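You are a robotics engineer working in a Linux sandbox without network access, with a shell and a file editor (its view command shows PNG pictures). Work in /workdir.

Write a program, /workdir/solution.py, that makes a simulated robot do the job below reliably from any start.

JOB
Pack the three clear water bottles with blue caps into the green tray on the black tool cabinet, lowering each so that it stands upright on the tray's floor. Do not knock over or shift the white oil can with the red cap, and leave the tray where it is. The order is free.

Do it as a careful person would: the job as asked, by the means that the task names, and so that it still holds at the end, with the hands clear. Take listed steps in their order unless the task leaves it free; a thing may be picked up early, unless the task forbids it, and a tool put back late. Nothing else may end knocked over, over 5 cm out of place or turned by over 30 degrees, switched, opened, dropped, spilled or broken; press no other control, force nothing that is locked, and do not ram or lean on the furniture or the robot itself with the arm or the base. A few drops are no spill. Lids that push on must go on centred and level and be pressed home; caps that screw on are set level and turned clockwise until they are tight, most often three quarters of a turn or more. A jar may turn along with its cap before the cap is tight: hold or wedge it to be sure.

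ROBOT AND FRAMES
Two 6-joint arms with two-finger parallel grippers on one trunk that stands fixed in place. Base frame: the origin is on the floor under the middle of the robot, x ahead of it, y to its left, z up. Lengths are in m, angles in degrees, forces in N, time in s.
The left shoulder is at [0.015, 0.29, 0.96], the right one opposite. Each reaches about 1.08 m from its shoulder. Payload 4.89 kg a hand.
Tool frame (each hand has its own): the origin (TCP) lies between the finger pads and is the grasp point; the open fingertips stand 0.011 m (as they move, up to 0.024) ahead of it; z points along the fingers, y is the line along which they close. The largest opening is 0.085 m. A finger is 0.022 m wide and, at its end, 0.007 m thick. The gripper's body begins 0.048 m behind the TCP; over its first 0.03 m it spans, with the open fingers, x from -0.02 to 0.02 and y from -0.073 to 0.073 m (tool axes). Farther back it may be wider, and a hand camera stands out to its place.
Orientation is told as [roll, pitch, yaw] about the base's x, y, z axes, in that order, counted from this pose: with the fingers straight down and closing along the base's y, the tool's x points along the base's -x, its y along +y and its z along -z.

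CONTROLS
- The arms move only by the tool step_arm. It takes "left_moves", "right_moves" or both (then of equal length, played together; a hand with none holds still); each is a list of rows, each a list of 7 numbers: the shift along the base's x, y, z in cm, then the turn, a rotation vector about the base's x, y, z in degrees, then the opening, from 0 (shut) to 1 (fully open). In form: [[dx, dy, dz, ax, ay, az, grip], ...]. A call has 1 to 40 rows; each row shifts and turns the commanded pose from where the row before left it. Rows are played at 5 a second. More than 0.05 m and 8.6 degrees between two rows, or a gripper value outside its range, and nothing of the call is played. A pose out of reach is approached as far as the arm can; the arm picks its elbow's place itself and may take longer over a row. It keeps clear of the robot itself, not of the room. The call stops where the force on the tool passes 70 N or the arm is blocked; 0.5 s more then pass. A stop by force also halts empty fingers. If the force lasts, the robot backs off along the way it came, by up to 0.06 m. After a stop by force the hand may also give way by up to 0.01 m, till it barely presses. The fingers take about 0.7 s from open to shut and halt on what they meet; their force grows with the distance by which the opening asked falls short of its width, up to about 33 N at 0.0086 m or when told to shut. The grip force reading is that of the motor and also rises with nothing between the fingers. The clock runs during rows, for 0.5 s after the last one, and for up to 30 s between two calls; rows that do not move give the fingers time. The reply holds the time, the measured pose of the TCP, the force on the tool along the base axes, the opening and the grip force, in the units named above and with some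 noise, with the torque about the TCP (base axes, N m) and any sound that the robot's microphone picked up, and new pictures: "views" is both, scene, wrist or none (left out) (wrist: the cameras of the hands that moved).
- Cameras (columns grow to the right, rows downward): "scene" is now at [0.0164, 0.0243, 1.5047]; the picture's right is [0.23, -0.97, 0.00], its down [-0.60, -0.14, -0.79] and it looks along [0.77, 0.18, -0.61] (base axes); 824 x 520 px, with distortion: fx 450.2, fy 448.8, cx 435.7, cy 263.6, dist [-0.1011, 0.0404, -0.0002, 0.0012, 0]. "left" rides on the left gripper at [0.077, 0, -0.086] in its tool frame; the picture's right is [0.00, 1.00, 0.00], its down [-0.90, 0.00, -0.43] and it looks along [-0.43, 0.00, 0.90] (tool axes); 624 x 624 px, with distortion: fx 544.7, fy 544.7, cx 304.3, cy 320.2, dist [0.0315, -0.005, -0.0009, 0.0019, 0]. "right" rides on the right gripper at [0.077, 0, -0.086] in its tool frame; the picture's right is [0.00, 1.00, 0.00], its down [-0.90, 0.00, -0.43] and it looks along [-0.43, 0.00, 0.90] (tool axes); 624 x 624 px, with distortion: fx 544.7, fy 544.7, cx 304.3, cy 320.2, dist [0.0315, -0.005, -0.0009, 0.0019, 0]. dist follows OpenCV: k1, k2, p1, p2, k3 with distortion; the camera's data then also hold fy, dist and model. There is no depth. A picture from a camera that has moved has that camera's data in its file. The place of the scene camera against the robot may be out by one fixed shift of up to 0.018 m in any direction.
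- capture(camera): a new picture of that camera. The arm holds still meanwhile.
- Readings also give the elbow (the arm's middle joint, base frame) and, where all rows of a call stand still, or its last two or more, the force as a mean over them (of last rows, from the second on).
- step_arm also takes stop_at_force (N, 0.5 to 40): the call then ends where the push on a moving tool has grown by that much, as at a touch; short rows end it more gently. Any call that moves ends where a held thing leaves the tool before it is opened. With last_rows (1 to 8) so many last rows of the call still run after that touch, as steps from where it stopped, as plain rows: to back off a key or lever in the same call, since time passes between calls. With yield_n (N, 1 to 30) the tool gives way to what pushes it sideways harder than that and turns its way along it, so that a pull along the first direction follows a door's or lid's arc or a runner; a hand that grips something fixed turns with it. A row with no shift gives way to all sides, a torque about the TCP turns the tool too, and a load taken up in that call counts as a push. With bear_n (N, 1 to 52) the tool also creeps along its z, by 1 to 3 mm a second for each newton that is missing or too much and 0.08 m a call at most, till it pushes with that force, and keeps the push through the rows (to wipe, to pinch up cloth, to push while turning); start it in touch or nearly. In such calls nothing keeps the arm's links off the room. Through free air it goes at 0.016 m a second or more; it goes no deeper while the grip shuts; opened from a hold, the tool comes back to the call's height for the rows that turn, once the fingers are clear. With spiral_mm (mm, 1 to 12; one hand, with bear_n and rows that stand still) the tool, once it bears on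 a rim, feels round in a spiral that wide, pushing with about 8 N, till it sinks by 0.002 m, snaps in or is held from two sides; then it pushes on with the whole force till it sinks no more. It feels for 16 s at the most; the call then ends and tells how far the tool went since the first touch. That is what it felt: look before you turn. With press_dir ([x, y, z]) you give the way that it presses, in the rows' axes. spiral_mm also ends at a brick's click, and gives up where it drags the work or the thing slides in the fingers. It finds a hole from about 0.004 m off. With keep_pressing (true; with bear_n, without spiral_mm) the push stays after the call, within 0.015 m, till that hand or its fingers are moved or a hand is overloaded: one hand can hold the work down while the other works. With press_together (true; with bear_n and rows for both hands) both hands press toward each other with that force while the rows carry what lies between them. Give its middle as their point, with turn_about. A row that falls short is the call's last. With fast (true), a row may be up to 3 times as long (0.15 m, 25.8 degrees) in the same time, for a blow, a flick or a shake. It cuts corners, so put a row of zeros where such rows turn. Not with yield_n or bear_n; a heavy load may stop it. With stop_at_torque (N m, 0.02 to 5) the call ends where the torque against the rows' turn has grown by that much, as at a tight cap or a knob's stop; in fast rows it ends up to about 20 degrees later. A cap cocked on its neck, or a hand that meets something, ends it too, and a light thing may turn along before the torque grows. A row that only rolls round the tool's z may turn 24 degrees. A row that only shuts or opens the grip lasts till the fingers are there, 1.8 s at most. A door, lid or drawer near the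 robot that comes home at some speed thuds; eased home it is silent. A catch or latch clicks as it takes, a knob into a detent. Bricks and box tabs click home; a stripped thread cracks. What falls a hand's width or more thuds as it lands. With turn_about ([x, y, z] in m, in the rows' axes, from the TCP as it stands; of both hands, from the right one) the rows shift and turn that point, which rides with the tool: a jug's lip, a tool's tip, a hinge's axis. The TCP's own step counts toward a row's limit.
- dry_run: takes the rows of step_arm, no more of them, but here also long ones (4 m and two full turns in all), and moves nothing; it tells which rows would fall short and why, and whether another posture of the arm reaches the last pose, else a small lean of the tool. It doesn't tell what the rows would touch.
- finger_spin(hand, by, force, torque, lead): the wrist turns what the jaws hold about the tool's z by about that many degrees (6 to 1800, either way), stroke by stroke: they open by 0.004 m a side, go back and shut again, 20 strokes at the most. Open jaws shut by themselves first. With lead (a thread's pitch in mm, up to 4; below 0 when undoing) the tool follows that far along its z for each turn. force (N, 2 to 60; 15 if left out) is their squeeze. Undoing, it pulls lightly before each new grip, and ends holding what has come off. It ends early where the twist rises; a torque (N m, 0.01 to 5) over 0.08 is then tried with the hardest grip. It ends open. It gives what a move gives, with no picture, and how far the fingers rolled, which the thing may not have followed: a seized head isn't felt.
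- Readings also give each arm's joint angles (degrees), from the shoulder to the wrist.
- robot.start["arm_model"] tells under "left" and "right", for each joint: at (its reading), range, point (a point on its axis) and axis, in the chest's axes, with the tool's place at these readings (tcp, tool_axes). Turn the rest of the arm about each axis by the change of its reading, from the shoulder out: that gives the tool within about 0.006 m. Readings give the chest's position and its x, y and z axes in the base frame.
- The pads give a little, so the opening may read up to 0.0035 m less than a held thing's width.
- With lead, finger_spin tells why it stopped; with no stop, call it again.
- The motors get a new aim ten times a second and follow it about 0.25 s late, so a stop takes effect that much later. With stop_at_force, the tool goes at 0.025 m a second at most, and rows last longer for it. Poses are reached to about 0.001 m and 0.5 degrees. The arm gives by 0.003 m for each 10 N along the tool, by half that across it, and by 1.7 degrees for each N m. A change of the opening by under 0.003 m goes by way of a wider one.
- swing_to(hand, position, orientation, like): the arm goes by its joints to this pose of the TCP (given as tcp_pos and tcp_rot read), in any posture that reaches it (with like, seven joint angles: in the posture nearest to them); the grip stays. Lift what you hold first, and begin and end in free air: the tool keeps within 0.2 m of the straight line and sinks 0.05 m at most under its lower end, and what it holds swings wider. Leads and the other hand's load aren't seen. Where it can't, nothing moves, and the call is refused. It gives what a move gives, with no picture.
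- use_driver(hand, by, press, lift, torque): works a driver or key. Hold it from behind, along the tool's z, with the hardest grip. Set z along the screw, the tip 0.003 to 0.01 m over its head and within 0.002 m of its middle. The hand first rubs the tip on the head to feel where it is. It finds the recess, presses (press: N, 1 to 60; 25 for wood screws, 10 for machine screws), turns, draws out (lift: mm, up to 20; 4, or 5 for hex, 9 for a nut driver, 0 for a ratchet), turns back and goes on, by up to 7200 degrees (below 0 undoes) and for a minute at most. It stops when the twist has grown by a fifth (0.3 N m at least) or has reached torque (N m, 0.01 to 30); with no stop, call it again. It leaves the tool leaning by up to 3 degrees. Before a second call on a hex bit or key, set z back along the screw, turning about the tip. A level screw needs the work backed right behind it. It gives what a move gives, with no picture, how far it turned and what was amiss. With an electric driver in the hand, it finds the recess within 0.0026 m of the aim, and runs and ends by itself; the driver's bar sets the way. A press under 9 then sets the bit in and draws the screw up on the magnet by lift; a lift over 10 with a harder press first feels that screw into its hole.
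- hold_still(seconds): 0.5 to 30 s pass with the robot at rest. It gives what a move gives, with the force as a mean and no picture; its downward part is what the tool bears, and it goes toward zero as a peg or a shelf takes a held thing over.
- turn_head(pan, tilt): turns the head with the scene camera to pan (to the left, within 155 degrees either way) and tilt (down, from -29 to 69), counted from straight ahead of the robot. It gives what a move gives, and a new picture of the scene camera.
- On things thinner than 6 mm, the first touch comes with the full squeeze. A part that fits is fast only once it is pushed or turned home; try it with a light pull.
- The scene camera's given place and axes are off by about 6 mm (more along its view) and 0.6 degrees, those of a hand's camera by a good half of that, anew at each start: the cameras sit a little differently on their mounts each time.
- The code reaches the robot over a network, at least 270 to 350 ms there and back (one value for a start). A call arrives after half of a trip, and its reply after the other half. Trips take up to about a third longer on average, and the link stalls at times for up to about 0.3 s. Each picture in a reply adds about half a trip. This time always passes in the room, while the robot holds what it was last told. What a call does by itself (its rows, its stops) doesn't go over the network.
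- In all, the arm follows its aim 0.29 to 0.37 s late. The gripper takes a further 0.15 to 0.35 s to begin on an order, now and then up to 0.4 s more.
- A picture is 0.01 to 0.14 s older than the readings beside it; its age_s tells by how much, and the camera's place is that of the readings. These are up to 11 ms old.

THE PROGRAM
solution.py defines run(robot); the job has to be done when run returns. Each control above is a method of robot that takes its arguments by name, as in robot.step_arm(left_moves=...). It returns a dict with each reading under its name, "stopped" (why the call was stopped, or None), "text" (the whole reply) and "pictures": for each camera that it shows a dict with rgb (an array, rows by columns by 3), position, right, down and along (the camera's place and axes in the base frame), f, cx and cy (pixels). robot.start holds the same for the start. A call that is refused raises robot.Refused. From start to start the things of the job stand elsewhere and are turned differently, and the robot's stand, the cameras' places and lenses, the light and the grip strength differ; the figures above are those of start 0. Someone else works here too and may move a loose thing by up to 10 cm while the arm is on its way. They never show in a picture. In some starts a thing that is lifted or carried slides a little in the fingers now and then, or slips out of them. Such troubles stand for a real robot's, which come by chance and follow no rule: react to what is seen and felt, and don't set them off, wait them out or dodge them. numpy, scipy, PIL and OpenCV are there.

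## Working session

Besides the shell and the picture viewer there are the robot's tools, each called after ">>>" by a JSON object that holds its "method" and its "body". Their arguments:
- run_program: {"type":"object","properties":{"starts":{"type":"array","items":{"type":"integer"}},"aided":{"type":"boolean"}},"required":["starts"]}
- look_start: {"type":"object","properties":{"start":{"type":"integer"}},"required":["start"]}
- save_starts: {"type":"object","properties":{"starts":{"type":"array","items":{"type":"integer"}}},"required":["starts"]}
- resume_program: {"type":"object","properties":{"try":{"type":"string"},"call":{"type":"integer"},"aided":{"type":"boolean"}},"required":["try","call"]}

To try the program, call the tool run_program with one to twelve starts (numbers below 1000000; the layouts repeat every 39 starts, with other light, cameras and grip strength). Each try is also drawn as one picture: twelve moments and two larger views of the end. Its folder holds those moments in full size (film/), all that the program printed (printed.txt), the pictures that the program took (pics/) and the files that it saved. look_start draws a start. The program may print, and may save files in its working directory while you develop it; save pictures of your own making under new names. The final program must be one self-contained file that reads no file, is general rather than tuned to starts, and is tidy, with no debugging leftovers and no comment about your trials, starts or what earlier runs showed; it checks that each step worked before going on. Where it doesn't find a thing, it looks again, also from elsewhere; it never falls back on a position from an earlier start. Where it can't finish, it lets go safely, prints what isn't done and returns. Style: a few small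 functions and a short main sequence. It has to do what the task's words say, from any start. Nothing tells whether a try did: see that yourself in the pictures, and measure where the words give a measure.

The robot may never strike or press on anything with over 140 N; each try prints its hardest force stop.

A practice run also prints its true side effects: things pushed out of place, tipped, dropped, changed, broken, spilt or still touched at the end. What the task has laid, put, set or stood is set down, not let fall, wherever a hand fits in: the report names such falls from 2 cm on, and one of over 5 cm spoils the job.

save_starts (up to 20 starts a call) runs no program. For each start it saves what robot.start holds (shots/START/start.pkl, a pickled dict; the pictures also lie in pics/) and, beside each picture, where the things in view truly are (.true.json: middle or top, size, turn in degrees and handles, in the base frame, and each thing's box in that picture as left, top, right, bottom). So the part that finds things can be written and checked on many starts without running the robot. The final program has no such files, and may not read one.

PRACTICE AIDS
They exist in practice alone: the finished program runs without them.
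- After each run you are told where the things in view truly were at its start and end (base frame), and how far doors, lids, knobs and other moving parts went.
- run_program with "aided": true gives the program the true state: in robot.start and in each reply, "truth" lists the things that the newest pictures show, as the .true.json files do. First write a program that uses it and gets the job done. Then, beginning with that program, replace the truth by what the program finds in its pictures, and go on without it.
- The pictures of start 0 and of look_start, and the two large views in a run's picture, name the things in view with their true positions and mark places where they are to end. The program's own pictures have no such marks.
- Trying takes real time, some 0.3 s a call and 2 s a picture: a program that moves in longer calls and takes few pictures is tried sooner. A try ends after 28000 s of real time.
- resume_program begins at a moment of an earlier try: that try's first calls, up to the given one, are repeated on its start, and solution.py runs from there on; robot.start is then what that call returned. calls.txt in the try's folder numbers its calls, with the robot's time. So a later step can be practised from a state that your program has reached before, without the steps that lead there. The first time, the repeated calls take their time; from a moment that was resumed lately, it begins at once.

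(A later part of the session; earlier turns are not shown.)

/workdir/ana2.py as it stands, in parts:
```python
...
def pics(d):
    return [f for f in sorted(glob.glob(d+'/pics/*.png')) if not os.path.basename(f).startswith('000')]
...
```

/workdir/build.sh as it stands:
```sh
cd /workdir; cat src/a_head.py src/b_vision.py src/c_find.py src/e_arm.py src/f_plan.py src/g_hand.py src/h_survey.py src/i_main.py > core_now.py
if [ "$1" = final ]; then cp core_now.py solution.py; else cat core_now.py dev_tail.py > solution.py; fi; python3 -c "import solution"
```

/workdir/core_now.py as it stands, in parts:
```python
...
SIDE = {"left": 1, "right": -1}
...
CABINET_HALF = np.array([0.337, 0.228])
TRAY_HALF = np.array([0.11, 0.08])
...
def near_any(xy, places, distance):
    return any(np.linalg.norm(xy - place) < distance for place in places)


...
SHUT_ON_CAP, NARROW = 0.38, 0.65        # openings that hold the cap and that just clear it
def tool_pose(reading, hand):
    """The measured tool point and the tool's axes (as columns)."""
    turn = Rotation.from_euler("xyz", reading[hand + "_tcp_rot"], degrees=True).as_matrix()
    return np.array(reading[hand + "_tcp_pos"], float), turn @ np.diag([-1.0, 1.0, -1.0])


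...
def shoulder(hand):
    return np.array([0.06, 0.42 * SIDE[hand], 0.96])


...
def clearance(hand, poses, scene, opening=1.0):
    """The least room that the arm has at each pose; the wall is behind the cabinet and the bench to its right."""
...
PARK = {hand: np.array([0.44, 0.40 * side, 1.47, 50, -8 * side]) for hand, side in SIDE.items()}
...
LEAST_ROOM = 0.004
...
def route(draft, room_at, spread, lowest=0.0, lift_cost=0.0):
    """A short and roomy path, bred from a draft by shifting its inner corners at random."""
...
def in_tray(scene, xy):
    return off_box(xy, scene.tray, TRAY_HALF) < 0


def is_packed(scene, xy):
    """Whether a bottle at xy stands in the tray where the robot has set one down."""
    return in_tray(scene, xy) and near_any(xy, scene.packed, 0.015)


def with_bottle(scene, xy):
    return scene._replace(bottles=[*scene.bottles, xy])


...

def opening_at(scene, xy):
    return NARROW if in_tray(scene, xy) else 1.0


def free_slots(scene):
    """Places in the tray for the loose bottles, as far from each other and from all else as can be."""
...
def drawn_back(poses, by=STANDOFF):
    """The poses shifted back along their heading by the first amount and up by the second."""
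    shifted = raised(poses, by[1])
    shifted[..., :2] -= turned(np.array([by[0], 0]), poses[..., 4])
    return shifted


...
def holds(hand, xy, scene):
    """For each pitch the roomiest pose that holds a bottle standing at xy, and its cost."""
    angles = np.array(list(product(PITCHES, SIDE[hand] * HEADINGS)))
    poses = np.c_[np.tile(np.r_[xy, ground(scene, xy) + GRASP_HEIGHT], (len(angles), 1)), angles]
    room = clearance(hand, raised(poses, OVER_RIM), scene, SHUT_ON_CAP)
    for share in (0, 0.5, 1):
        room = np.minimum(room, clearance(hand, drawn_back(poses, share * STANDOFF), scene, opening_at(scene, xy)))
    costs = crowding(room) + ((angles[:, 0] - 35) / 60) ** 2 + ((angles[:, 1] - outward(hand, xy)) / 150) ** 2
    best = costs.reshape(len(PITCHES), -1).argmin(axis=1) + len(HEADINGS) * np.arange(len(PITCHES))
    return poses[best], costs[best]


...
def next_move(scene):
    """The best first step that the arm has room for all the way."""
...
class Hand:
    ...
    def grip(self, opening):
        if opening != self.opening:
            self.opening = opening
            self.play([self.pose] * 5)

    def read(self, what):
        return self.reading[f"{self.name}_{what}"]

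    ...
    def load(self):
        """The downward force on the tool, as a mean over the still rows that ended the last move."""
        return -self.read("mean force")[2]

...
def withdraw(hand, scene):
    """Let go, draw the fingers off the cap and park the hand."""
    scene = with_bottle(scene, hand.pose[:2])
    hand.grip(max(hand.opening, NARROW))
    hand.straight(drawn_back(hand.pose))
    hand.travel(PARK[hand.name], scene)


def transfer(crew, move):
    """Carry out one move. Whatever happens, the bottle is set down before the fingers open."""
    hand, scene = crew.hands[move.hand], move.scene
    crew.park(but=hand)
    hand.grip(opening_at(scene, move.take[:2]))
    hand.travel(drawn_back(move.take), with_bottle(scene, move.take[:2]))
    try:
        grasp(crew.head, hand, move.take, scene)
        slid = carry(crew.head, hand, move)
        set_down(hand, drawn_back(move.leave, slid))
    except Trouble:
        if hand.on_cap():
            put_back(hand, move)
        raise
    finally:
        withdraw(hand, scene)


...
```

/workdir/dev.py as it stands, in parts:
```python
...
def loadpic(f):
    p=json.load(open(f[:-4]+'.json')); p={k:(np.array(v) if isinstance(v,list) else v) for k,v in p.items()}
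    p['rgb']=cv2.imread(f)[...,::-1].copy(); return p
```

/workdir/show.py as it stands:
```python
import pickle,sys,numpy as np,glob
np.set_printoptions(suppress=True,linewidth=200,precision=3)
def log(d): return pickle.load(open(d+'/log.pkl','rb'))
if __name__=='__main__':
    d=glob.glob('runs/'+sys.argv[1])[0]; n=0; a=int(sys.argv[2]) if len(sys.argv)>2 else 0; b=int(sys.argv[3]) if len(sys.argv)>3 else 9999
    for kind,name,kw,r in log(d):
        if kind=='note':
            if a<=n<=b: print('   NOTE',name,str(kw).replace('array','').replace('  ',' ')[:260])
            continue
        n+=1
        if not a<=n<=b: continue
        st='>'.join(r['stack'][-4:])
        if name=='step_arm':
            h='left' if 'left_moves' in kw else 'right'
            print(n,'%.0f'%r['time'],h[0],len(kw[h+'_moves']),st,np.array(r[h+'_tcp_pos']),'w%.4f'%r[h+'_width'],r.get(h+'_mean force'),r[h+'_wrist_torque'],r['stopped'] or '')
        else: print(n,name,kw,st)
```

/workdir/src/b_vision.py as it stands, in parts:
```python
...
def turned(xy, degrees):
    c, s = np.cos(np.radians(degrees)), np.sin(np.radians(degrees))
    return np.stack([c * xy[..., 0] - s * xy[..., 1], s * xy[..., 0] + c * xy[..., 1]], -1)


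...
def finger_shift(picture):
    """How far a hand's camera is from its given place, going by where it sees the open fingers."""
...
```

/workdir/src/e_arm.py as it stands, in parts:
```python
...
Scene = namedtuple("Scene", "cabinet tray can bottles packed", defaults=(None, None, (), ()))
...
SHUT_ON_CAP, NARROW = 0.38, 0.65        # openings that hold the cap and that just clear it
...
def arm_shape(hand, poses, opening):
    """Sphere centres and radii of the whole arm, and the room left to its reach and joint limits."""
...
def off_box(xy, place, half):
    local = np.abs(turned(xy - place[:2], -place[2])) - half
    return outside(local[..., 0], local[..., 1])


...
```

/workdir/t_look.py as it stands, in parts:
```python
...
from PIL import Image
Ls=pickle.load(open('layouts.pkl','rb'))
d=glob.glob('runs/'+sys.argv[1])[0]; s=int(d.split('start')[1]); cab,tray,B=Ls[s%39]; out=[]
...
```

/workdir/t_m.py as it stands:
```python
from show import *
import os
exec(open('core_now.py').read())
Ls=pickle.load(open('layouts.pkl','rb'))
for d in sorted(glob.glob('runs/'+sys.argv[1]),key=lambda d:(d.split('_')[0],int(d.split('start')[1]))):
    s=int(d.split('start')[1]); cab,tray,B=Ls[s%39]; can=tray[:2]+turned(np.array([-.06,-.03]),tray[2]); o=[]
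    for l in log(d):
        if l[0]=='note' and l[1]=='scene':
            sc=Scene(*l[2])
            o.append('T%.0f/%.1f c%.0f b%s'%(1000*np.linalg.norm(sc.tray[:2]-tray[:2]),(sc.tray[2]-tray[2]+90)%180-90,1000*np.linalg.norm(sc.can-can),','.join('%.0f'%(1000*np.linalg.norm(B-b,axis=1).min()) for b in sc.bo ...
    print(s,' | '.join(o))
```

View /workdir/runs/017_start165004/film.png

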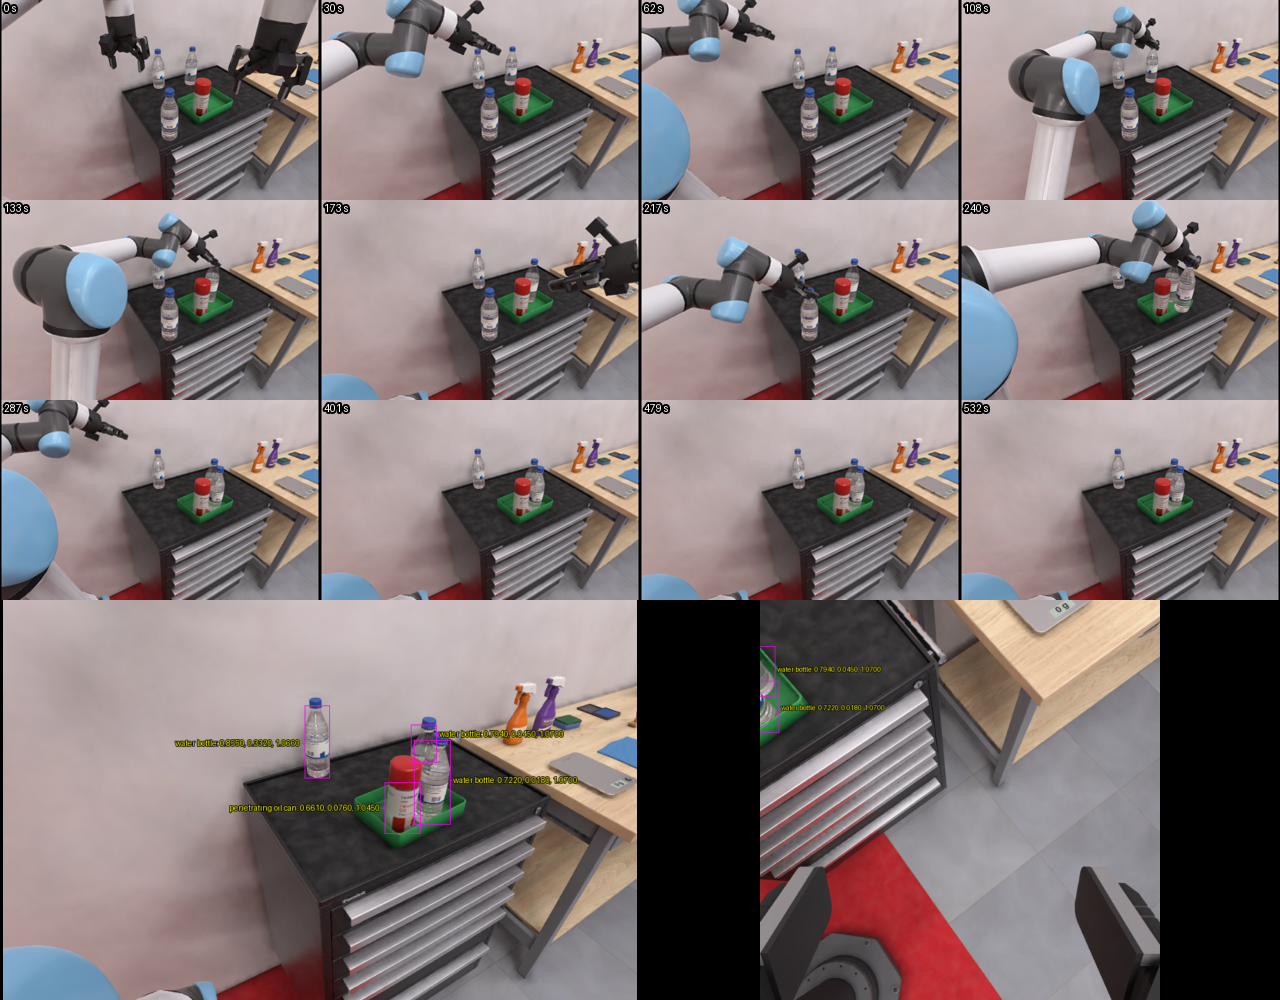

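```bash
cd /workdir && cat > t_35.py <<'E'
from ana2 import *
Ls=pickle.load(open('layouts.pkl','rb'))
C=np.array([Ls[k][0] for k in range(39)]); print('cab',np.sort(C[:,0])[[0,1,-2,-1]],np.sort(C[:,1])[[0,1,-2,-1]],np.sort(C[:,2])[[0,1,-2,-1]]); print(Ls[1])
T=np.array([turned(Ls[k][1][:2]-Ls[k][0][:2],-Ls[k][0][2]) for k in range(39)]); print('tray',T.min(0),T.max(0))
B=np.array([turned(Ls[k][2]-Ls[k][0][:2],-Ls[k][0][2]) for k in range(39)])
for i in range(3): print('bottle',i,B[:,i].min(0),B[:,i].max(0))
print('to tray',np.sort([off_box(Ls[k][2],Ls[k][1],TRAY_HALF).min() for k in range(39)])[:5],'pair',np.sort([min(np.linalg.norm(a-b) for a,b in combinations(Ls[k][2],2)) for k in range(39)])[:5])
im=np.full((520,760,3),255,np.uint8); px=lambda p:(int(380+p[0]*1000),int(260-p[1]*1000))
cv2.rectangle(im,px(-CABINET_HALF),px(CABINET_HALF),(0,0,0),1)
for k in range(39):
    cv2.circle(im,px(T[k]),4,(0,160,0),-1)
    for i in range(3): cv2.putText(im,str(k),px(B[k,i]),0,.35,[(255,0,0),(0,0,255),(200,0,200)][i],1)
cv2.imwrite('v/dist.png',im)
cab=np.array([.81,.105,-44.85]); sc=Scene(cab,Ls[34][1],np.array([.661,.076]),[])
for op in (1,NARROW):
  for p in (20,55,75):
    poses=np.array([[.855,.332,1.166,p,h] for h in range(-30,60,10)],float)
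    c,r,room=arm_shape('left',poses,op); wall=CABINET_HALF[1]+.02-turned(c[...,:2]-cab[:2],-cab[2])[...,1]-r
    print(op,p,'wall',(wall.min(1)*1000).round(),wall.argmin(1),'limits',(room*1000).round())
E
python3 t_35.py
```

```text
cab [0.619 0.771 0.871 0.876] [-0.491  0.022  0.143  0.149] [-90.078 -45.734 -44.031 -44.016]
(array([  0.619,  -0.491, -90.078]), array([  0.578,  -0.416, -86.   ]), array([[ 0.788, -0.643],
       [ 0.532, -0.248],
       [ 0.636, -0.215]]))
tray [-0.133 -0.139] [0.113 0.111]
bottle 0 [-0.025 -0.194] [0.287 0.193]
bottle 1 [-0.313 -0.196] [0.022 0.048]
bottle 2 [-0.313 -0.123] [-0.076  0.199]
to tray [0.059 0.061 0.061 0.07  0.07 ] pair [0.103 0.109 0.112 0.116 0.118]
1 20 wall [-9. -4. -1.  4. 10. 17. 25. 33. 34.] [9 7 7 7 7 7 7 7 0] limits [  57.   29.    6.  -14.  -33.  -53.  -77. -106. -147.]
1 55 wall [-12.  -6.   1.   6.  11.  10.   9.   9.   9.] [ 9  9  7  7 20 20 20 20 20] limits [ 118.   75.   33.   -7.  -47.  -87. -128. -172. -217.]
1 75 wall [-15. -10.  -9. -16. -21. -26. -29. -31. -31.] [ 9  9 20 20 20 20 20 20 20] limits [ 112.   78.   36.   -6.  -48.  -90. -132. -174. -217.]
0.65 20 wall [ 4. 10. 12. 15. 19. 24. 29. 35. 35.] [10  7  7  7  7  7  7  7  0] limits [  57.   29.    6.  -14.  -33.  -53.  -77. -106. -147.]
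0.65 55 wall [-1.  7. 13. 12. 11. 10.  9.  9.  9.] [10 10  7 20 20 20 20 20 20] limits [ 118.   75.   33.   -7.  -47.  -87. -128. -172. -217.]
0.65 75 wall [ -6.  -1.  -9. -16. -21. -26. -29. -31. -31.] [10 20 20 20 20 20 20 20 20] limits [ 112.   78.   36.   -6.  -48.  -90. -132. -174. -217.]
```

View /workdir/v/dist.png

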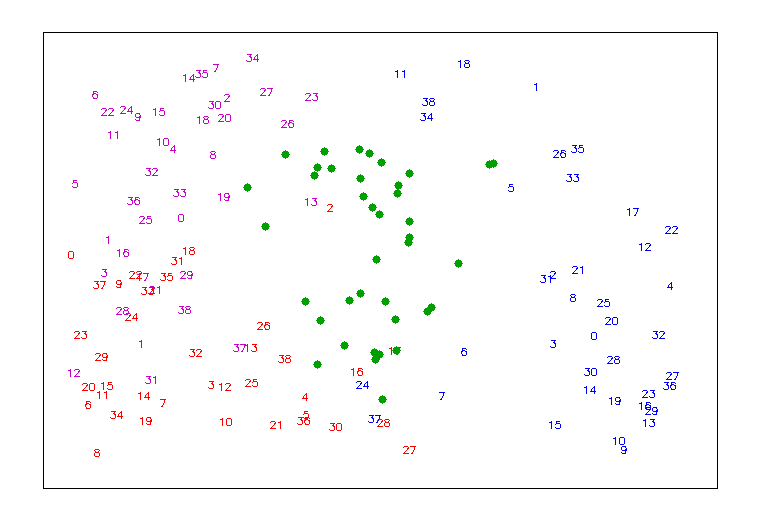

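```bash
cd /workdir && cat > t_36.py <<'E'
from ana2 import *
dev0=[];devl=[]
for d in sorted(glob.glob('runs/'+sys.argv[1])):
    S={h:[('s',finger_shift(loadpic(d+'/pics/000_%s.png'%h)))] for h in SIDE}; P=iter(pics(d))
    for kind,name,kw,r in log(d):
        if kind=='note': continue
        if name=='step_arm': last=r
        for c in r['pictures']:
            f=next(P)
            if c!='scene' and last[c+'_width']>.08 and len(S[c])<7: S[c].append(('l' if 'look_at' in r['stack'] else 'a',finger_shift(loadpic(f))))
    for h in SIDE:
        if len(S[h])<3: continue
        m=np.median([s for _,s in S[h]],axis=0)
        for k,s in S[h]:
            if k in 'sl': (dev0 if k=='s' else devl).append((s-m)*1000)
for n,D in (('start',dev0),('look',devl)):
    D=np.array(D); print(n,len(D),'rms',np.sqrt((D**2).mean(0)),'worst',D[np.argsort(-np.linalg.norm(D,axis=1))[:4]].round(1).tolist())
E
python3 t_36.py '01[24]_*' & python3 t_36.py '00[79]_*'; wait
```

```text
start 46 rms [0.171 0.164 0.576] worst [[0.5, 0.3, 1.7], [0.4, 0.5, 1.4], [0.4, 0.2, 1.2], [0.5, 0.3, 1.0]]
look 156 rms [0.244 0.155 0.509] worst [[-0.5, -0.3, -1.6], [0.4, -0.1, -1.5], [0.4, -0.1, -1.5], [-0.6, -0.2, -1.4]]
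start 48 rms [0.133 0.154 0.558] worst [[0.3, 0.3, 1.3], [0.6, 0.3, 1.2], [0.6, 0.2, 1.2], [0.0, 0.2, 1.2]]
look 153 rms [0.256 0.159 0.471] worst [[-0.4, -0.4, -1.4], [-0.6, -0.2, -1.4], [-0.6, -0.2, -1.3], [0.1, -0.5, -1.3]]
```

```bash
cd /workdir && cp solution.py final_v1.py && python3 - <<'E'
def sub(p,*pairs):
    s=open('src/'+p).read()
    for a,b in pairs:
        assert s.count(a)==1,(p,a)
        s=s.replace(a,b)
    open('src/'+p,'w').write(s)
sub('f_plan.py',
('''def opening_at(scene, xy):
    return NARROW if in_tray(scene, xy) else 1.0


''',''),("scene, opening_at(scene, xy))","scene, NARROW)"))
sub('i_main.py',("hand.grip(opening_at(scene, move.take[:2]))","hand.grip(NARROW)"),("hand.grip(max(hand.opening, NARROW))","hand.grip(NARROW)"))
E
sh build.sh; cat > t_rand.py <<'E'
import sys,pickle,time
exec(open('core_now.py').read())
np.set_printoptions(suppress=True,linewidth=200,precision=3)
Ls=pickle.load(open('layouts.pkl','rb'))
def layout(seed):
    r=np.random.default_rng(seed)
    if seed<39:
        cab,tray,B=Ls[seed]; return cab,tray,list(B)
    cab=Ls[int(r.integers(39))][0]+r.normal(size=3)*(.005,.005,.3); W=lambda p:turned(p,cab[2])+cab[:2]
    while True:
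        tray=np.r_[W(r.uniform((-.135,-.14),(.115,.115))),r.uniform(-180,180)]
        if off_box(turned(np.array([[1,1],[1,-1],[-1,1],[-1,-1]])*TRAY_HALF,tray[2])+tray[:2],cab,CABINET_HALF).max()<0: break
    B=[]
    while len(B)<3:
        b=W(r.uniform((-.313,-.196),(.29,.2)))
        if off_box(b,tray,TRAY_HALF)>.058 and not near_any(b,B,.1) and min(np.linalg.norm(b-shoulder(h)[:2]) for h in SIDE)<1.03: B.append(b)
    return cab,tray,B
def scene_of(seed):
    cab,tray,B=layout(seed); return Scene(cab,tray,tray[:2]+turned(np.array([-.06,-.03]),tray[2]),B,[])
if __name__=='__main__':
  for s in eval(sys.argv[1]):
    scene=scene_of(s); t0=time.time(); txt=''; least=1; ok='ok'
    try:
      for r in range(7):
        if all(is_packed(scene,b) for b in scene.bottles): break
        m=next_move(scene); least=min(least,clearance(m.hand,np.array([m.take,m.leave]),m.scene,NARROW).min(),clearance(m.hand,m.path,m.scene,SHUT_ON_CAP).min())
        txt+=' %s%s%d'%(m.hand[0],'' if in_tray(scene,m.leave[:2]) else 'R',m.take[3])
        def room_at(sc): return lambda p:np.minimum(clearance(m.hand,p,sc,NARROW),clearance(m.hand,p,Scene(sc.cabinet),NARROW).clip(2*LEAST_ROOM))
        after=with_bottle(m.scene,m.leave[:2])
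        for a,b,sc in((PARK[m.hand],drawn_back(m.take),scene),(drawn_back(m.leave),PARK[m.hand],after)):
            route(np.linspace(a,b,5),room_at(sc),np.array([0.1,0.1,0.12,12,20]))
        scene=after._replace(packed=[*scene.packed,m.leave[:2]])
      else: ok='FAIL loop'
    except Trouble as e:
        ok='FAIL %s left %s cab %s'%(e,[turned(b-scene.cabinet[:2],-scene.cabinet[2]).round(2).tolist() for b in scene.bottles if not is_packed(scene,b)],scene.cabinet)
    print(s,txt,'room %.0f'%(1000*least),ok,flush=True)
E
export OMP_NUM_THREADS=1 OPENBLAS_NUM_THREADS=1
(python3 t_rand.py 'range(0,120,2)' > r0.txt 2>&1 &  python3 t_rand.py 'range(1,120,2)' > r1.txt 2>&1; wait); cat r0.txt r1.txt | sort -n | awk '/FAIL|R|Error/ || ($(NF-1)<9)'; cat r0.txt r1.txt | wc -l
```

```text
Still running in the background as job /tmp/bash_jobs.1000/fa42e6d87206 (pid 5642).
```

```bash
cat /tmp/bash_jobs.1000/fa42e6d87206/stdout /tmp/bash_jobs.1000/fa42e6d87206/stderr | cut -c1-200
```

```text
34  l45 l50 r30 room 8 ok
53  l30 l35 r30 room 4 ok
100  l40 r25 l50 room 7 ok
102  l35 r35 l45 room 7 ok
120
```

```bash
cd /workdir && cat > t_map.py <<'E'
from t_rand import *
for k in (34,1,4,7,8):
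    cab=Ls[k][0]; W=lambda p:turned(np.array(p),cab[2])+cab[:2]; sc=Scene(cab,np.array([5.,5,0]),np.array([5.,5]),[])
    print(k,cab)
    for y in (.205,.195,.17,.1,-.195):
        o=[]
        for x in np.arange(-.305,.31,.061):
            c=min(holds(h,W((x,y)),sc)[1].min() for h in SIDE)
            o.append('%4.0f'%c)
        print('  y%.3f'%y,' '.join(o))
sc=scene_of(53); print(sc.cabinet,[turned(b-sc.cabinet[:2],-sc.cabinet[2]) for b in sc.bottles])
E
python3 t_map.py
```

```text
34 [  0.811   0.096 -44.641]
  y0.205   13   26   26   31   35   35   41   42  129  447  771
  y0.195    2    2    3    4    4    5    5   13  101  421  746
  y0.170    0    0    0    0    0    0    1    2   54  357  686
  y0.100    0    0    0    0    0    0    0    0    1  175  322
  y-0.195    0    0    0    0    0    0    0    0    0    0    0
1 [  0.619  -0.491 -90.078]
  y0.205    2    1    1    1    1    1    1    1    1    1    1
  y0.195    1    1    1    0    0    0    0    0    0    0    0
  y0.170    0    0    0    0    0    0    0    0    0    0    0
  y0.100    0    0    0    0    0    0    0    0    0    0    0
  y-0.195    0    0    0    0    0    0    0    0    0    0    0
4 [  0.801   0.1   -45.5  ]
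  y0.205   11   25   25   31   35   35   39   41   75  392  714
  y0.195    2    2    3    4    4    5    5    7   59  365  688
  y0.170    0    0    0    0    0    0    1    1   27  300  627
  y0.100    0    0    0    0    0    0    0    0    1  113  253
  y-0.195    0    0    0    0    0    0    0    0    0    0    0
7 [  0.802   0.022 -44.188]
  y0.205   13    5    8   25   39   41   46   71  213  540  695
  y0.195    2    1    1    3    5   19   47   65  190  486  642
  y0.170    0    0    0    0    0    1    4   39  134  352  512
  y0.100    0    0    0    0    0    0    0    0    1   13  150
  y-0.195    0    0    0    0    0    0    0    0    0    0    0
8 [  0.8     0.072 -44.109]
  y0.205   14   27   32   32   36   36   41   43  105  427  756
  y0.195    2    3    3    4    4    5    8   41   79  402  732
  y0.170    0    0    0    0    0    0    1    7   51  343  599
  y0.100    0    0    0    0    0    0    0    0    1   75  228
  y-0.195    0    0    0    0    0    0    0    0    0    0    0
[  0.841   0.154 -44.857] [array([0.104, 0.199]), array([ 0.151, -0.08 ]), array([-0.264, -0.188])]
```

>>> {"method": "run_program", "body": {"starts": [234034,273034,312034,351018,390014,429007,468035,507006]}}

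```text
start 234034: the program ran to its end; ended at 350 s after 118 calls; force stops 0; side effects: none; picture: runs/018_start234034/film.png
truly, at the start (base frame, m): water bottle middle [0.937, 0.168, 1.066], turned 82.0 degrees; water bottle middle [0.507, 0.173, 1.066], turned 167.0 degrees; water bottle middle [0.855, 0.332, 1.066], turned 134.0 degrees; penetrating oil can middle [0.661, 0.076, 1.045], turned -41.0 degrees; lid middle [0.507, 0.173, 1.17], turned 167.0 degrees; lid middle [0.661, 0.076, 1.117], turned -41.0 degrees; lid middle [0.855, 0.332, 1.17], turned 134.0 degrees
truly, at the end (base frame, m): water bottle middle [0.794, 0.043, 1.07], turned 53.0 degrees; water bottle middle [0.722, 0.02, 1.07], turned 127.0 degrees; water bottle middle [0.734, 0.097, 1.07], turned 108.0 degrees; penetrating oil can middle [0.661, 0.076, 1.045], turned -41.0 degrees
truly, parts that move: top tool cabinet drawer slides from 0 (shut) to 375 (open) mm: 0 at the start, 0 to 0 on the way, 0 at the end; second tool cabinet drawer slides from 0 (shut) to 375 (open) mm: 0 at the start, 0 to 0 on the way, 0 at the end

start 273034: the program ran to its end; ended at 369 s after 123 calls; force stops 0; side effects: none; picture: runs/018_start273034/film.png
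truly, at the start (base frame, m): water bottle middle [0.937, 0.168, 1.066], turned 82.0 degrees; water bottle middle [0.507, 0.173, 1.066], turned 167.0 degrees; water bottle middle [0.855, 0.332, 1.066], turned 134.0 degrees; penetrating oil can middle [0.661, 0.076, 1.045], turned -41.0 degrees; lid middle [0.507, 0.173, 1.17], turned 167.0 degrees; lid middle [0.661, 0.076, 1.117], turned -41.0 degrees; parts tray middle [0.726, 0.06, 0.982], turned -41.0 degrees
truly, at the end (base frame, m): water bottle middle [0.792, 0.043, 1.07], turned 52.0 degrees; water bottle middle [0.716, 0.018, 1.07], turned 127.0 degrees; water bottle middle [0.732, 0.098, 1.07], turned 114.0 degrees; penetrating oil can middle [0.661, 0.076, 1.045], turned -40.0 degrees
truly, parts that move: top tool cabinet drawer slides from 0 (shut) to 375 (open) mm: 0 at the start, 0 to 0 on the way, 0 at the end; second tool cabinet drawer slides from 0 (shut) to 375 (open) mm: 0 at the start, 0 to 0 on the way, 0 at the end

start 312034: the program ran to its end; ended at 372 s after 119 calls; force stops 0; side effects: none; picture: runs/018_start312034/film.png
truly, at the start (base frame, m): water bottle middle [0.937, 0.168, 1.066], turned 82.0 degrees; water bottle middle [0.507, 0.173, 1.066], turned 167.0 degrees; water bottle middle [0.855, 0.332, 1.066], turned 134.0 degrees; penetrating oil can middle [0.661, 0.076, 1.045], turned -41.0 degrees; lid middle [0.507, 0.173, 1.17], turned 167.0 degrees; lid middle [0.661, 0.076, 1.117], turned -41.0 degrees; lid middle [0.855, 0.332, 1.17], turned 134.0 degrees; parts tray middle [0.726, 0.06, 0.982], turned -41.0 degrees
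truly, at the end (base frame, m): water bottle middle [0.793, 0.041, 1.07], turned 50.0 degrees; water bottle middle [0.722, 0.02, 1.07], turned 176.0 degrees; water bottle middle [0.734, 0.096, 1.07], turned 94.0 degrees; penetrating oil can middle [0.661, 0.076, 1.045], turned -40.0 degrees
truly, parts that move: top tool cabinet drawer slides from 0 (shut) to 375 (open) mm: 0 at the start, 0 to 0 on the way, 0 at the end; second tool cabinet drawer slides from 0 (shut) to 375 (open) mm: 0 at the start, 0 to 0 on the way, 0 at the end

start 351018: the program ran to its end; ended at 333 s after 115 calls; force stops 0; side effects: none; picture: runs/018_start351018/film.png
truly, at the start (base frame, m): water bottle middle [1.001, 0.172, 1.066], turned 11.0 degrees; pass tray top [0.759, 0.086, 0.964], turned -129.0 degrees; water bottle middle [0.675, 0.239, 1.066], turned 148.0 degrees; water bottle middle [0.779, 0.32, 1.066], turned 1.0 degrees; penetrating oil can middle [0.774, 0.152, 1.045], turned -129.0 degrees; lid middle [0.675, 0.239, 1.17], turned 148.0 degrees; lid middle [0.779, 0.32, 1.17], turned 1.0 degrees; lid middle [0.774, 0.152, 1.117], turned -129.0 degrees
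truly, at the end (base frame, m): water bottle middle [0.795, 0.08, 1.07], turned -60.0 degrees; water bottle middle [0.719, 0.094, 1.07], turned 118.0 degrees; water bottle middle [0.744, 0.02, 1.07], turned -4.0 degrees; penetrating oil can middle [0.774, 0.152, 1.045], turned -129.0 degrees
truly, parts that move: top tool cabinet drawer slides from 0 (shut) to 375 (open) mm: 0 at the start, 0 to 0 on the way, 0 at the end; second tool cabinet drawer slides from 0 (shut) to 375 (open) mm: 0 at the start, 0 to 0 on the way, 0 at the end

start 390014: the program ran to its end; ended at 379 s after 123 calls; force stops 0; side effects: none; picture: runs/018_start390014/film.png
truly, at the start (base frame, m): water bottle middle [0.879, -0.097, 1.066], turned 127.0 degrees; pass tray top [0.865, 0.135, 0.964], turned -110.0 degrees; water bottle middle [0.557, 0.211, 1.066], turned 109.0 degrees; water bottle middle [0.812, 0.407, 1.066], turned -11.0 degrees; penetrating oil can middle [0.857, 0.202, 1.045], turned -110.0 degrees; lid middle [0.557, 0.211, 1.17], turned 109.0 degrees; lid middle [0.812, 0.407, 1.17], turned -11.0 degrees
truly, at the end (base frame, m): water bottle middle [0.874, 0.066, 1.07], turned 152.0 degrees; water bottle middle [0.826, 0.127, 1.07], turned 98.0 degrees; water bottle middle [0.902, 0.141, 1.07], turned -56.0 degrees; penetrating oil can middle [0.857, 0.202, 1.045], turned -110.0 degrees
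truly, parts that move: top tool cabinet drawer slides from 0 (shut) to 375 (open) mm: 0 at the start, 0 to 0 on the way, 0 at the end; second tool cabinet drawer slides from 0 (shut) to 375 (open) mm: 0 at the start, 0 to 0 on the way, 0 at the end

start 429007: the program ran to its end; ended at 375 s after 124 calls; force stops 0; side effects: none; picture: runs/018_start429007/film.png
truly, at the start (base frame, m): water bottle middle [0.747, -0.119, 1.066], turned 11.0 degrees; pass tray top [0.948, 0.014, 0.964], turned 178.0 degrees; water bottle middle [0.542, 0.071, 1.066], turned 11.0 degrees; water bottle middle [0.814, 0.274, 1.066], turned 34.0 degrees; penetrating oil can middle [1.009, 0.042, 1.045], turned 178.0 degrees; lid middle [0.542, 0.071, 1.17], turned 11.0 degrees; lid middle [0.814, 0.274, 1.17], turned 34.0 degrees; lid middle [0.747, -0.119, 1.17], turned 11.0 degrees
truly, at the end (base frame, m): water bottle middle [0.964, -0.022, 1.07], turned 17.0 degrees; pass tray top [0.948, 0.014, 0.964], turned 178.0 degrees; water bottle middle [0.885, -0.019, 1.07], turned -15.0 degrees; water bottle middle [0.93, 0.045, 1.07], turned 23.0 degrees; penetrating oil can middle [1.009, 0.042, 1.045], turned 178.0 degrees
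truly, parts that move: top tool cabinet drawer slides from 0 (shut) to 375 (open) mm: 0 at the start, 0 to 0 on the way, 0 at the end; second tool cabinet drawer slides from 0 (shut) to 375 (open) mm: 0 at the start, 0 to 0 on the way, 0 at the end

start 468035: the program ran to its end; ended at 378 s after 120 calls; force stops 0; side effects: none; picture: runs/018_start468035/film.png
truly, at the start (base frame, m): water bottle middle [0.991, 0.005, 1.066], turned 117.0 degrees; pass tray top [0.812, 0.053, 0.964], turned -125.0 degrees; water bottle middle [0.606, 0.199, 1.066], turned 134.0 degrees; water bottle middle [0.772, 0.32, 1.066], turned 148.0 degrees; penetrating oil can middle [0.823, 0.119, 1.045], turned -125.0 degrees; lid middle [0.606, 0.199, 1.17], turned 134.0 degrees; lid middle [0.772, 0.32, 1.17], turned 148.0 degrees
truly, at the end (base frame, m): water bottle middle [0.804, -0.014, 1.07], turned 132.0 degrees; pass tray top [0.812, 0.053, 0.964], turned -125.0 degrees; water bottle middle [0.777, 0.058, 1.07], turned 109.0 degrees; water bottle middle [0.853, 0.052, 1.07], turned 98.0 degrees; penetrating oil can middle [0.823, 0.119, 1.045], turned -125.0 degrees
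truly, parts that move: top tool cabinet drawer slides from 0 (shut) to 375 (open) mm: 0 at the start, 0 to 0 on the way, 0 at the end; second tool cabinet drawer slides from 0 (shut) to 375 (open) mm: 0 at the start, 0 to 0 on the way, 0 at the end; scan spray bottle trigger turns from 0 (shut) to 20 (open) degrees: -0 at the start, -0 to -0 on the way, -0 at the end

start 507006: the program ran to its end; ended at 365 s after 115 calls; force stops 0; side effects: none; picture: runs/018_start507006/film.png
truly, at the start (base frame, m): water bottle middle [0.863, -0.068, 1.066], turned 170.0 degrees; pass tray top [0.93, 0.093, 0.964], turned 137.0 degrees; water bottle middle [0.556, 0.156, 1.066], turned -90.0 degrees; water bottle middle [0.776, 0.374, 1.066], turned 105.0 degrees; penetrating oil can middle [0.994, 0.074, 1.045], turned 137.0 degrees; lid middle [0.556, 0.156, 1.17], turned -90.0 degrees; lid middle [0.863, -0.068, 1.17], turned 170.0 degrees
truly, at the end (base frame, m): water bottle middle [0.922, 0.057, 1.07], turned 170.0 degrees; water bottle middle [0.865, 0.11, 1.07], turned -70.0 degrees; water bottle middle [0.938, 0.131, 1.07], turned 81.0 degrees; penetrating oil can middle [0.994, 0.074, 1.045], turned 137.0 degrees
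truly, parts that move: top tool cabinet drawer slides from 0 (shut) to 375 (open) mm: 0 at the start, 0 to 0 on the way, 0 at the end; second tool cabinet drawer slides from 0 (shut) to 375 (open) mm: 0 at the start, 0 to 0 on the way, 0 at the end
```

```bash
cd /workdir && python3 t_n.py '018_*'; python3 t_m.py '018_*'; python3 - <<'E'
from show import *
exec(open('core_now.py').read())
Ls=pickle.load(open('layouts.pkl','rb'))
E=[]
for d in sorted(glob.glob('runs/018_*')+glob.glob('runs/012_*')):
    s=int(d.split('start')[1]); B=Ls[s%39][2]; o=[]
    for kind,name,kw,r in log(d):
        if kind=='call' and name=='step_arm' and 'grasp' in r['stack'] and 'grip' in r['stack']:
            h='left' if 'left_moves' in kw else 'right'; p,ax=tool_pose(r,h); e=p[:2]-B[np.linalg.norm(B-p[:2],axis=1).argmin()]
            E.append([int(d[5:8]),1000*e@np.cross((0,0,1),ax[:,1])[:2],1000*e@ax[:2,1]])
E=np.array(E)
for k in (12,18): A=E[E[:,0]==k,1:]; print(k,'grasp error fwd/side mean',A.mean(0),'sd',A.std(0),'max',np.abs(A).max(0))
E
grep -h -o '"name": "penetrating oil can"[^}]*' shots/34/pics/000_scene.true.json | head -2
```

```text
507006 6 err3 F0.7 dz-0 h1/-0 | dz-0 h1/-2 | dz0 h0/-0 
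429007 7 err4 F0.7 dz1 h3/-5* | dz0 h-1/1 | dz0 h1/-2 
390014 14 err4 F0.5 dz-0 h1/-5** | dz0 h-1/0 | dz0 h0/-1 
351018 18 err2 F0.5 dz0 h-1/-1 | dz0 h0/1 | dz0 h-1/1 
234034 34 err6 F0.5 dz0 h-0/1 | dz0 h0/-1 | dz0 h1/1 
312034 34 err5 F0.6 dz-0 h0/-2 | dz-0 h-1/1 | dz-0 h-0/-1 
273034 34 err3 F0.6 dz0 h0/0 | dz0 h-1/-0 | dz0 h2/-5* 
468035 35 err8 F0.5 dz0 h1/-3 | dz-0 h2/-2 | dz0 h-0/0 
234034 T3/0.4 c2 b6,1,2 | T2/0.4 c1 b1,2 | T2/0.4 c1 b1 | T2/0.2 c2 b
273034 T2/0.5 c3 b1,1,2 | T2/0.2 c3 b2,1 | T1/0.4 c2 b2 | T1/0.4 c2 b
312034 T3/0.3 c3 b5,0,3 | T3/0.2 c3 b1,3 | T2/0.2 c3 b3 | T2/0.2 c2 b
351018 T1/-0.2 c0 b1,2,1 | T2/-0.2 c1 b2,2 | T1/-0.1 c1 b2 | T1/0.2 c1 b
390014 T2/-0.2 c1 b3,3,1 | T2/-0.2 c1 b2,4 | T2/-0.1 c0 b4 | T2/-0.2 c1 b
429007 T3/-0.6 c4 b3,2,3 | T3/-0.8 c3 b2,3 | T3/-0.7 c3 b3 | T4/-0.5 c3 b
468035 T3/-0.1 c3 b4,8,4 | T3/-0.2 c2 b4,4 | T3/-0.1 c2 b5 | T3/0.1 c2 b
507006 T1/0.2 c2 b1,2,1 | T1/0.2 c2 b1,2 | T2/-0.1 c3 b2 | T1/0.2 c3 b
12 grasp error fwd/side mean [0.472 0.264] sd [1.274 0.99 ] max [3.536 2.013]
18 grasp error fwd/side mean [1.08  0.732] sd [0.856 0.836] max [3.303 2.049]
"name": "penetrating oil can", "centre": [0.661, 0.076, 1.045], "size": [0.066, 0.066, 0.162], "yaw": -41.0, "tilt": 0, "foot_top_z": [0.964, 1.125], "box": [367, 265, 407, 327]
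```

```bash
cd /workdir && sh build.sh final && cp solution.py final_v2.py && cmp solution.py core_now.py && sed -n '/^# -* the job/,$p' solution.py | tail -62; python3 -c "print([39*(14000+1201*i)+k for i,k in enumerate([16,17,20,21,22,23,1,34])])"
```

```text
    if not hand.play(rows, stop_at_force=TOUCH) or not hand.on_cap():
        raise Trouble("the bottle found no ground")
    if hand.pose[2] > pose[2] + 0.02:
        raise Trouble("the bottle met something on its way down")


def put_back(hand, move):
    """Take the held bottle back the way it came, as far as that is free, and lower it there."""
    reached = np.linalg.norm(move.path[:, :2] - hand.pose[:2], axis=1).argmin()
    way = raised(move.path[reached::-1], 0.012)
    with suppress(Trouble):
        hand.straight(np.r_[hand.pose[:2], way[0, 2:]])
        hand.straight(*way, stop_at_force=TOUCH)
    set_down(hand, raised(hand.pose, move.take[2] - hand.pose[2]))


def withdraw(hand, scene):
    """Let go, draw the fingers off the cap and park the hand."""
    scene = with_bottle(scene, hand.pose[:2])
    hand.grip(NARROW)
    hand.straight(drawn_back(hand.pose))
    hand.travel(PARK[hand.name], scene)


def transfer(crew, move):
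    """Carry out one move. Whatever happens, the bottle is set down before the fingers open."""
    hand, scene = crew.hands[move.hand], move.scene
    crew.park(but=hand)
    hand.grip(NARROW)
    hand.travel(drawn_back(move.take), with_bottle(scene, move.take[:2]))
    try:
        grasp(crew.head, hand, move.take, scene)
        slid = carry(crew.head, hand, move)
        set_down(hand, drawn_back(move.leave, slid))
    except Trouble:
        if hand.on_cap():
            put_back(hand, move)
        raise
    finally:
        withdraw(hand, scene)


def run(robot):
    """Move one bottle a round until a survey shows all three standing where they were set down."""
    crew, packed, troubles, done = Crew(robot), [], 0, 0
    while troubles < 6 and len(packed) < 10:
        try:
            scene = crew.survey(aside=(0, 35, -35)[troubles % 3])._replace(packed=packed)
            done = sum(is_packed(scene, bottle) for bottle in scene.bottles)
            if done == 3:
                break
            move = next_move(scene)
            transfer(crew, move)
            packed.append(move.leave[:2])
            troubles = 0
        except Trouble as trouble:
            print(f"Looking again: {trouble}.")
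            troubles += 1
    with suppress(Trouble):
        crew.park()
    if done < 3:
        print(f"Not done: only {done} of the three bottles were seen standing in the tray.")
[546016, 592856, 639698, 686538, 733378, 780218, 827035, 873907]
```

>>> {"method": "run_program", "body": {"starts": [546016,592856,639698,686538,733378,780218,827035,873907]}}

```text
start 546016: the program ran to its end; ended at 387 s after 120 calls; force stops 0; side effects: none; picture: runs/019_start546016/film.png
truly, at the start (base frame, m): water bottle middle [0.878, -0.174, 1.066], turned -74.0 degrees; pass tray top [0.95, 0.103, 0.964], turned 167.0 degrees; water bottle middle [0.698, 0.054, 1.066], turned -154.0 degrees; water bottle middle [0.617, 0.303, 1.066], turned -49.0 degrees; penetrating oil can middle [1.015, 0.118, 1.045], turned 167.0 degrees; lid middle [0.617, 0.303, 1.17], turned -49.0 degrees; lid middle [0.698, 0.054, 1.17], turned -154.0 degrees
truly, at the end (base frame, m): water bottle middle [0.959, 0.068, 1.07], turned -74.0 degrees; water bottle middle [0.888, 0.085, 1.07], turned -165.0 degrees; water bottle middle [0.938, 0.139, 1.07], turned -68.0 degrees; penetrating oil can middle [1.015, 0.118, 1.045], turned 167.0 degrees
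truly, parts that move: top tool cabinet drawer slides from 0 (shut) to 375 (open) mm: 0 at the start, 0 to 0 on the way, 0 at the end; second tool cabinet drawer slides from 0 (shut) to 375 (open) mm: 0 at the start, 0 to 0 on the way, 0 at the end

start 592856: the program ran to its end; ended at 397 s after 121 calls; force stops 0; side effects: none; picture: runs/019_start592856/film.png
truly, at the start (base frame, m): water bottle middle [1.045, -0.085, 1.066], turned 11.0 degrees; pass tray top [0.901, 0.148, 0.964], turned -80.0 degrees; water bottle middle [0.778, -0.018, 1.066], turned 171.0 degrees; water bottle middle [0.649, 0.211, 1.066], turned 114.0 degrees; penetrating oil can middle [0.861, 0.202, 1.045], turned -80.0 degrees; lid middle [0.649, 0.211, 1.17], turned 114.0 degrees; lid middle [0.778, -0.018, 1.17], turned 171.0 degrees
truly, at the end (base frame, m): water bottle middle [0.941, 0.097, 1.07], turned 31.0 degrees; water bottle middle [0.929, 0.174, 1.07], turned -149.0 degrees; water bottle middle [0.868, 0.124, 1.07], turned 84.0 degrees; penetrating oil can middle [0.861, 0.202, 1.045], turned -80.0 degrees
truly, parts that move: top tool cabinet drawer slides from 0 (shut) to 375 (open) mm: 0 at the start, 0 to 0 on the way, 0 at the end; second tool cabinet drawer slides from 0 (shut) to 375 (open) mm: 0 at the start, 0 to 0 on the way, 0 at the end; scan spray bottle trigger turns from 0 (shut) to 20 (open) degrees: -0 at the start, -0 to -0 on the way, -0 at the end

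start 639698: the program ran to its end; ended at 386 s after 121 calls; force stops 0; side effects: none; picture: runs/019_start639698/film.png
truly, at the start (base frame, m): water bottle middle [0.894, -0.163, 1.066], turned -144.0 degrees; pass tray top [0.847, 0.081, 0.964], turned 38.0 degrees; water bottle middle [0.478, 0.161, 1.066], turned 67.0 degrees; water bottle middle [0.765, 0.255, 1.066], turned 145.0 degrees; penetrating oil can middle [0.818, 0.02, 1.045], turned 38.0 degrees; lid middle [0.478, 0.161, 1.17], turned 67.0 degrees; lid middle [0.765, 0.255, 1.17], turned 145.0 degrees; lid middle [0.818, 0.02, 1.117], turned 38.0 degrees
truly, at the end (base frame, m): water bottle middle [0.888, 0.067, 1.07], turned -114.0 degrees; water bottle middle [0.817, 0.095, 1.07], turned 38.0 degrees; water bottle middle [0.879, 0.143, 1.07], turned 145.0 degrees; penetrating oil can middle [0.818, 0.02, 1.045], turned 38.0 degrees
truly, parts that move: top tool cabinet drawer slides from 0 (shut) to 375 (open) mm: 0 at the start, 0 to 0 on the way, 0 at the end; second tool cabinet drawer slides from 0 (shut) to 375 (open) mm: 0 at the start, 0 to 0 on the way, 0 at the end; scan spray bottle trigger turns from 0 (shut) to 20 (open) degrees: -0 at the start, -0 to -0 on the way, -0 at the end

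start 686538: the program ran to its end; ended at 403 s after 119 calls; force stops 0; side effects: none; picture: runs/019_start686538/film.png
truly, at the start (base frame, m): water bottle middle [0.93, -0.036, 1.066], turned -71.0 degrees; pass tray top [0.839, 0.224, 0.964], turned -46.0 degrees; water bottle middle [0.606, 0.066, 1.066], turned 25.0 degrees; water bottle middle [0.614, 0.247, 1.066], turned -8.0 degrees; penetrating oil can middle [0.776, 0.246, 1.045], turned -46.0 degrees; lid middle [0.614, 0.247, 1.17], turned -8.0 degrees; lid middle [0.606, 0.066, 1.17], turned 25.0 degrees; lid middle [0.776, 0.246, 1.117], turned -46.0 degrees
truly, at the end (base frame, m): water bottle middle [0.84, 0.183, 1.07], turned -56.0 degrees; pass tray top [0.839, 0.224, 0.964], turned -46.0 degrees; water bottle middle [0.909, 0.203, 1.07], turned 45.0 degrees; water bottle middle [0.853, 0.257, 1.07], turned 4.0 degrees; penetrating oil can middle [0.776, 0.246, 1.045], turned -46.0 degrees
truly, parts that move: top tool cabinet drawer slides from 0 (shut) to 375 (open) mm: 0 at the start, 0 to 0 on the way, 0 at the end; second tool cabinet drawer slides from 0 (shut) to 375 (open) mm: 0 at the start, 0 to 0 on the way, 0 at the end; scan spray bottle trigger turns from 0 (shut) to 20 (open) degrees: -0 at the start, -0 to -0 on the way, -0 at the end

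start 733378: the program ran to its end; ended at 407 s after 122 calls; force stops 0; side effects: none; picture: runs/019_start733378/film.png
truly, at the start (base frame, m): water bottle middle [1.04, -0.087, 1.066], turned -148.0 degrees; pass tray top [0.844, 0.207, 0.964], turned 56.0 degrees; water bottle middle [0.632, 0.264, 1.066], turned -126.0 degrees; water bottle middle [0.729, 0.398, 1.066], turned -93.0 degrees; penetrating oil can middle [0.835, 0.141, 1.045], turned 56.0 degrees; lid middle [0.632, 0.264, 1.17], turned -126.0 degrees; lid middle [0.729, 0.398, 1.17], turned -93.0 degrees; lid middle [0.835, 0.141, 1.117], turned 56.0 degrees
truly, at the end (base frame, m): water bottle middle [0.805, 0.21, 1.07], turned -124.0 degrees; water bottle middle [0.879, 0.209, 1.07], turned -121.0 degrees; water bottle middle [0.847, 0.28, 1.07], turned -123.0 degrees; penetrating oil can middle [0.835, 0.141, 1.045], turned 56.0 degrees
truly, parts that move: top tool cabinet drawer slides from 0 (shut) to 375 (open) mm: 0 at the start, 0 to 0 on the way, 0 at the end; second tool cabinet drawer slides from 0 (shut) to 375 (open) mm: 0 at the start, 0 to 0 on the way, 0 at the end; scan spray bottle trigger turns from 0 (shut) to 20 (open) degrees: -0 at the start, -0 to -0 on the way, -0 at the end

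start 780218: the program ran to its end; ended at 418 s after 121 calls; force stops 0; side effects: none; picture: runs/019_start780218/film.png
truly, at the start (base frame, m): water bottle middle [0.923, -0.176, 1.066], turned 65.0 degrees; pass tray top [0.713, 0.073, 0.964], turned 141.0 degrees; water bottle middle [0.556, 0.262, 1.066], turned 15.0 degrees; water bottle middle [0.887, 0.272, 1.066], turned -146.0 degrees; penetrating oil can middle [0.779, 0.059, 1.045], turned 141.0 degrees; lid middle [0.556, 0.262, 1.17], turned 15.0 degrees; lid middle [0.887, 0.272, 1.17], turned -146.0 degrees; lid middle [0.779, 0.059, 1.117], turned 141.0 degrees; parts tray middle [0.713, 0.073, 0.982], turned 141.0 degrees
truly, at the end (base frame, m): water bottle middle [0.708, 0.035, 1.07], turned 73.0 degrees; water bottle middle [0.648, 0.086, 1.07], turned 10.0 degrees; water bottle middle [0.718, 0.113, 1.07], turned -167.0 degrees; penetrating oil can middle [0.779, 0.059, 1.045], turned 141.0 degrees
truly, parts that move: top tool cabinet drawer slides from 0 (shut) to 375 (open) mm: 0 at the start, 0 to 0 on the way, 0 at the end; second tool cabinet drawer slides from 0 (shut) to 375 (open) mm: 0 at the start, 0 to 0 on the way, 0 at the end; scan spray bottle trigger turns from 0 (shut) to 20 (open) degrees: -0 at the start, -0 to -0 on the way, -0 at the end

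start 827035: the program ran to its end; ended at 366 s after 117 calls; force stops 0; side effects: none; picture: runs/019_start827035/film.png
truly, at the start (base frame, m): water bottle middle [0.788, -0.643, 1.066], turned 101.0 degrees; pass tray top [0.578, -0.416, 0.964], turned -86.0 degrees; water bottle middle [0.532, -0.248, 1.066], turned 104.0 degrees; water bottle middle [0.636, -0.215, 1.066], turned 0.0 degrees; penetrating oil can middle [0.544, -0.358, 1.045], turned -86.0 degrees; lid middle [0.544, -0.358, 1.117], turned -86.0 degrees; lid middle [0.532, -0.248, 1.17], turned 104.0 degrees; lid middle [0.636, -0.215, 1.17], turned 0.0 degrees; parts tray middle [0.578, -0.416, 0.982], turned -86.0 degrees
truly, at the end (base frame, m): water bottle middle [0.614, -0.477, 1.07], turned 131.0 degrees; pass tray top [0.578, -0.416, 0.964], turned -86.0 degrees; water bottle middle [0.548, -0.439, 1.07], turned 24.0 degrees; water bottle middle [0.611, -0.394, 1.07], turned -1.0 degrees; penetrating oil can middle [0.544, -0.358, 1.045], turned -86.0 degrees; lid middle [0.548, -0.439, 1.174], turned 24.0 degrees; lid middle [0.611, -0.394, 1.174], turned -1.0 degrees; lid middle [0.614, -0.477, 1.174], turned 131.0 degrees; lid middle [0.544, -0.358, 1.117], turned -86.0 degrees
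truly, parts that move: top tool cabinet drawer slides from 0 (shut) to 375 (open) mm: 0 at the start, 0 to 0 on the way, 0 at the end; second tool cabinet drawer slides from 0 (shut) to 375 (open) mm: 0 at the start, 0 to 0 on the way, 0 at the end

start 873907: the program ran to its end; ended at 391 s after 122 calls; force stops 0; side effects: none; picture: runs/019_start873907/film.png
truly, at the start (base frame, m): water bottle middle [0.937, 0.168, 1.066], turned 82.0 degrees; water bottle middle [0.507, 0.173, 1.066], turned 167.0 degrees; water bottle middle [0.855, 0.332, 1.066], turned 134.0 degrees; penetrating oil can middle [0.661, 0.076, 1.045], turned -41.0 degrees; lid middle [0.507, 0.173, 1.17], turned 167.0 degrees; lid middle [0.661, 0.076, 1.117], turned -41.0 degrees; lid middle [0.855, 0.332, 1.17], turned 134.0 degrees
truly, at the end (base frame, m): water bottle middle [0.797, 0.045, 1.07], turned 53.0 degrees; water bottle middle [0.726, 0.022, 1.07], turned 127.0 degrees; water bottle middle [0.738, 0.098, 1.07], turned 114.0 degrees; penetrating oil can middle [0.661, 0.076, 1.045], turned -41.0 degrees
truly, parts that move: top tool cabinet drawer slides from 0 (shut) to 375 (open) mm: 0 at the start, 0 to 0 on the way, 0 at the end; second tool cabinet drawer slides from 0 (shut) to 375 (open) mm: 0 at the start, 0 to 0 on the way, 0 at the end
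```

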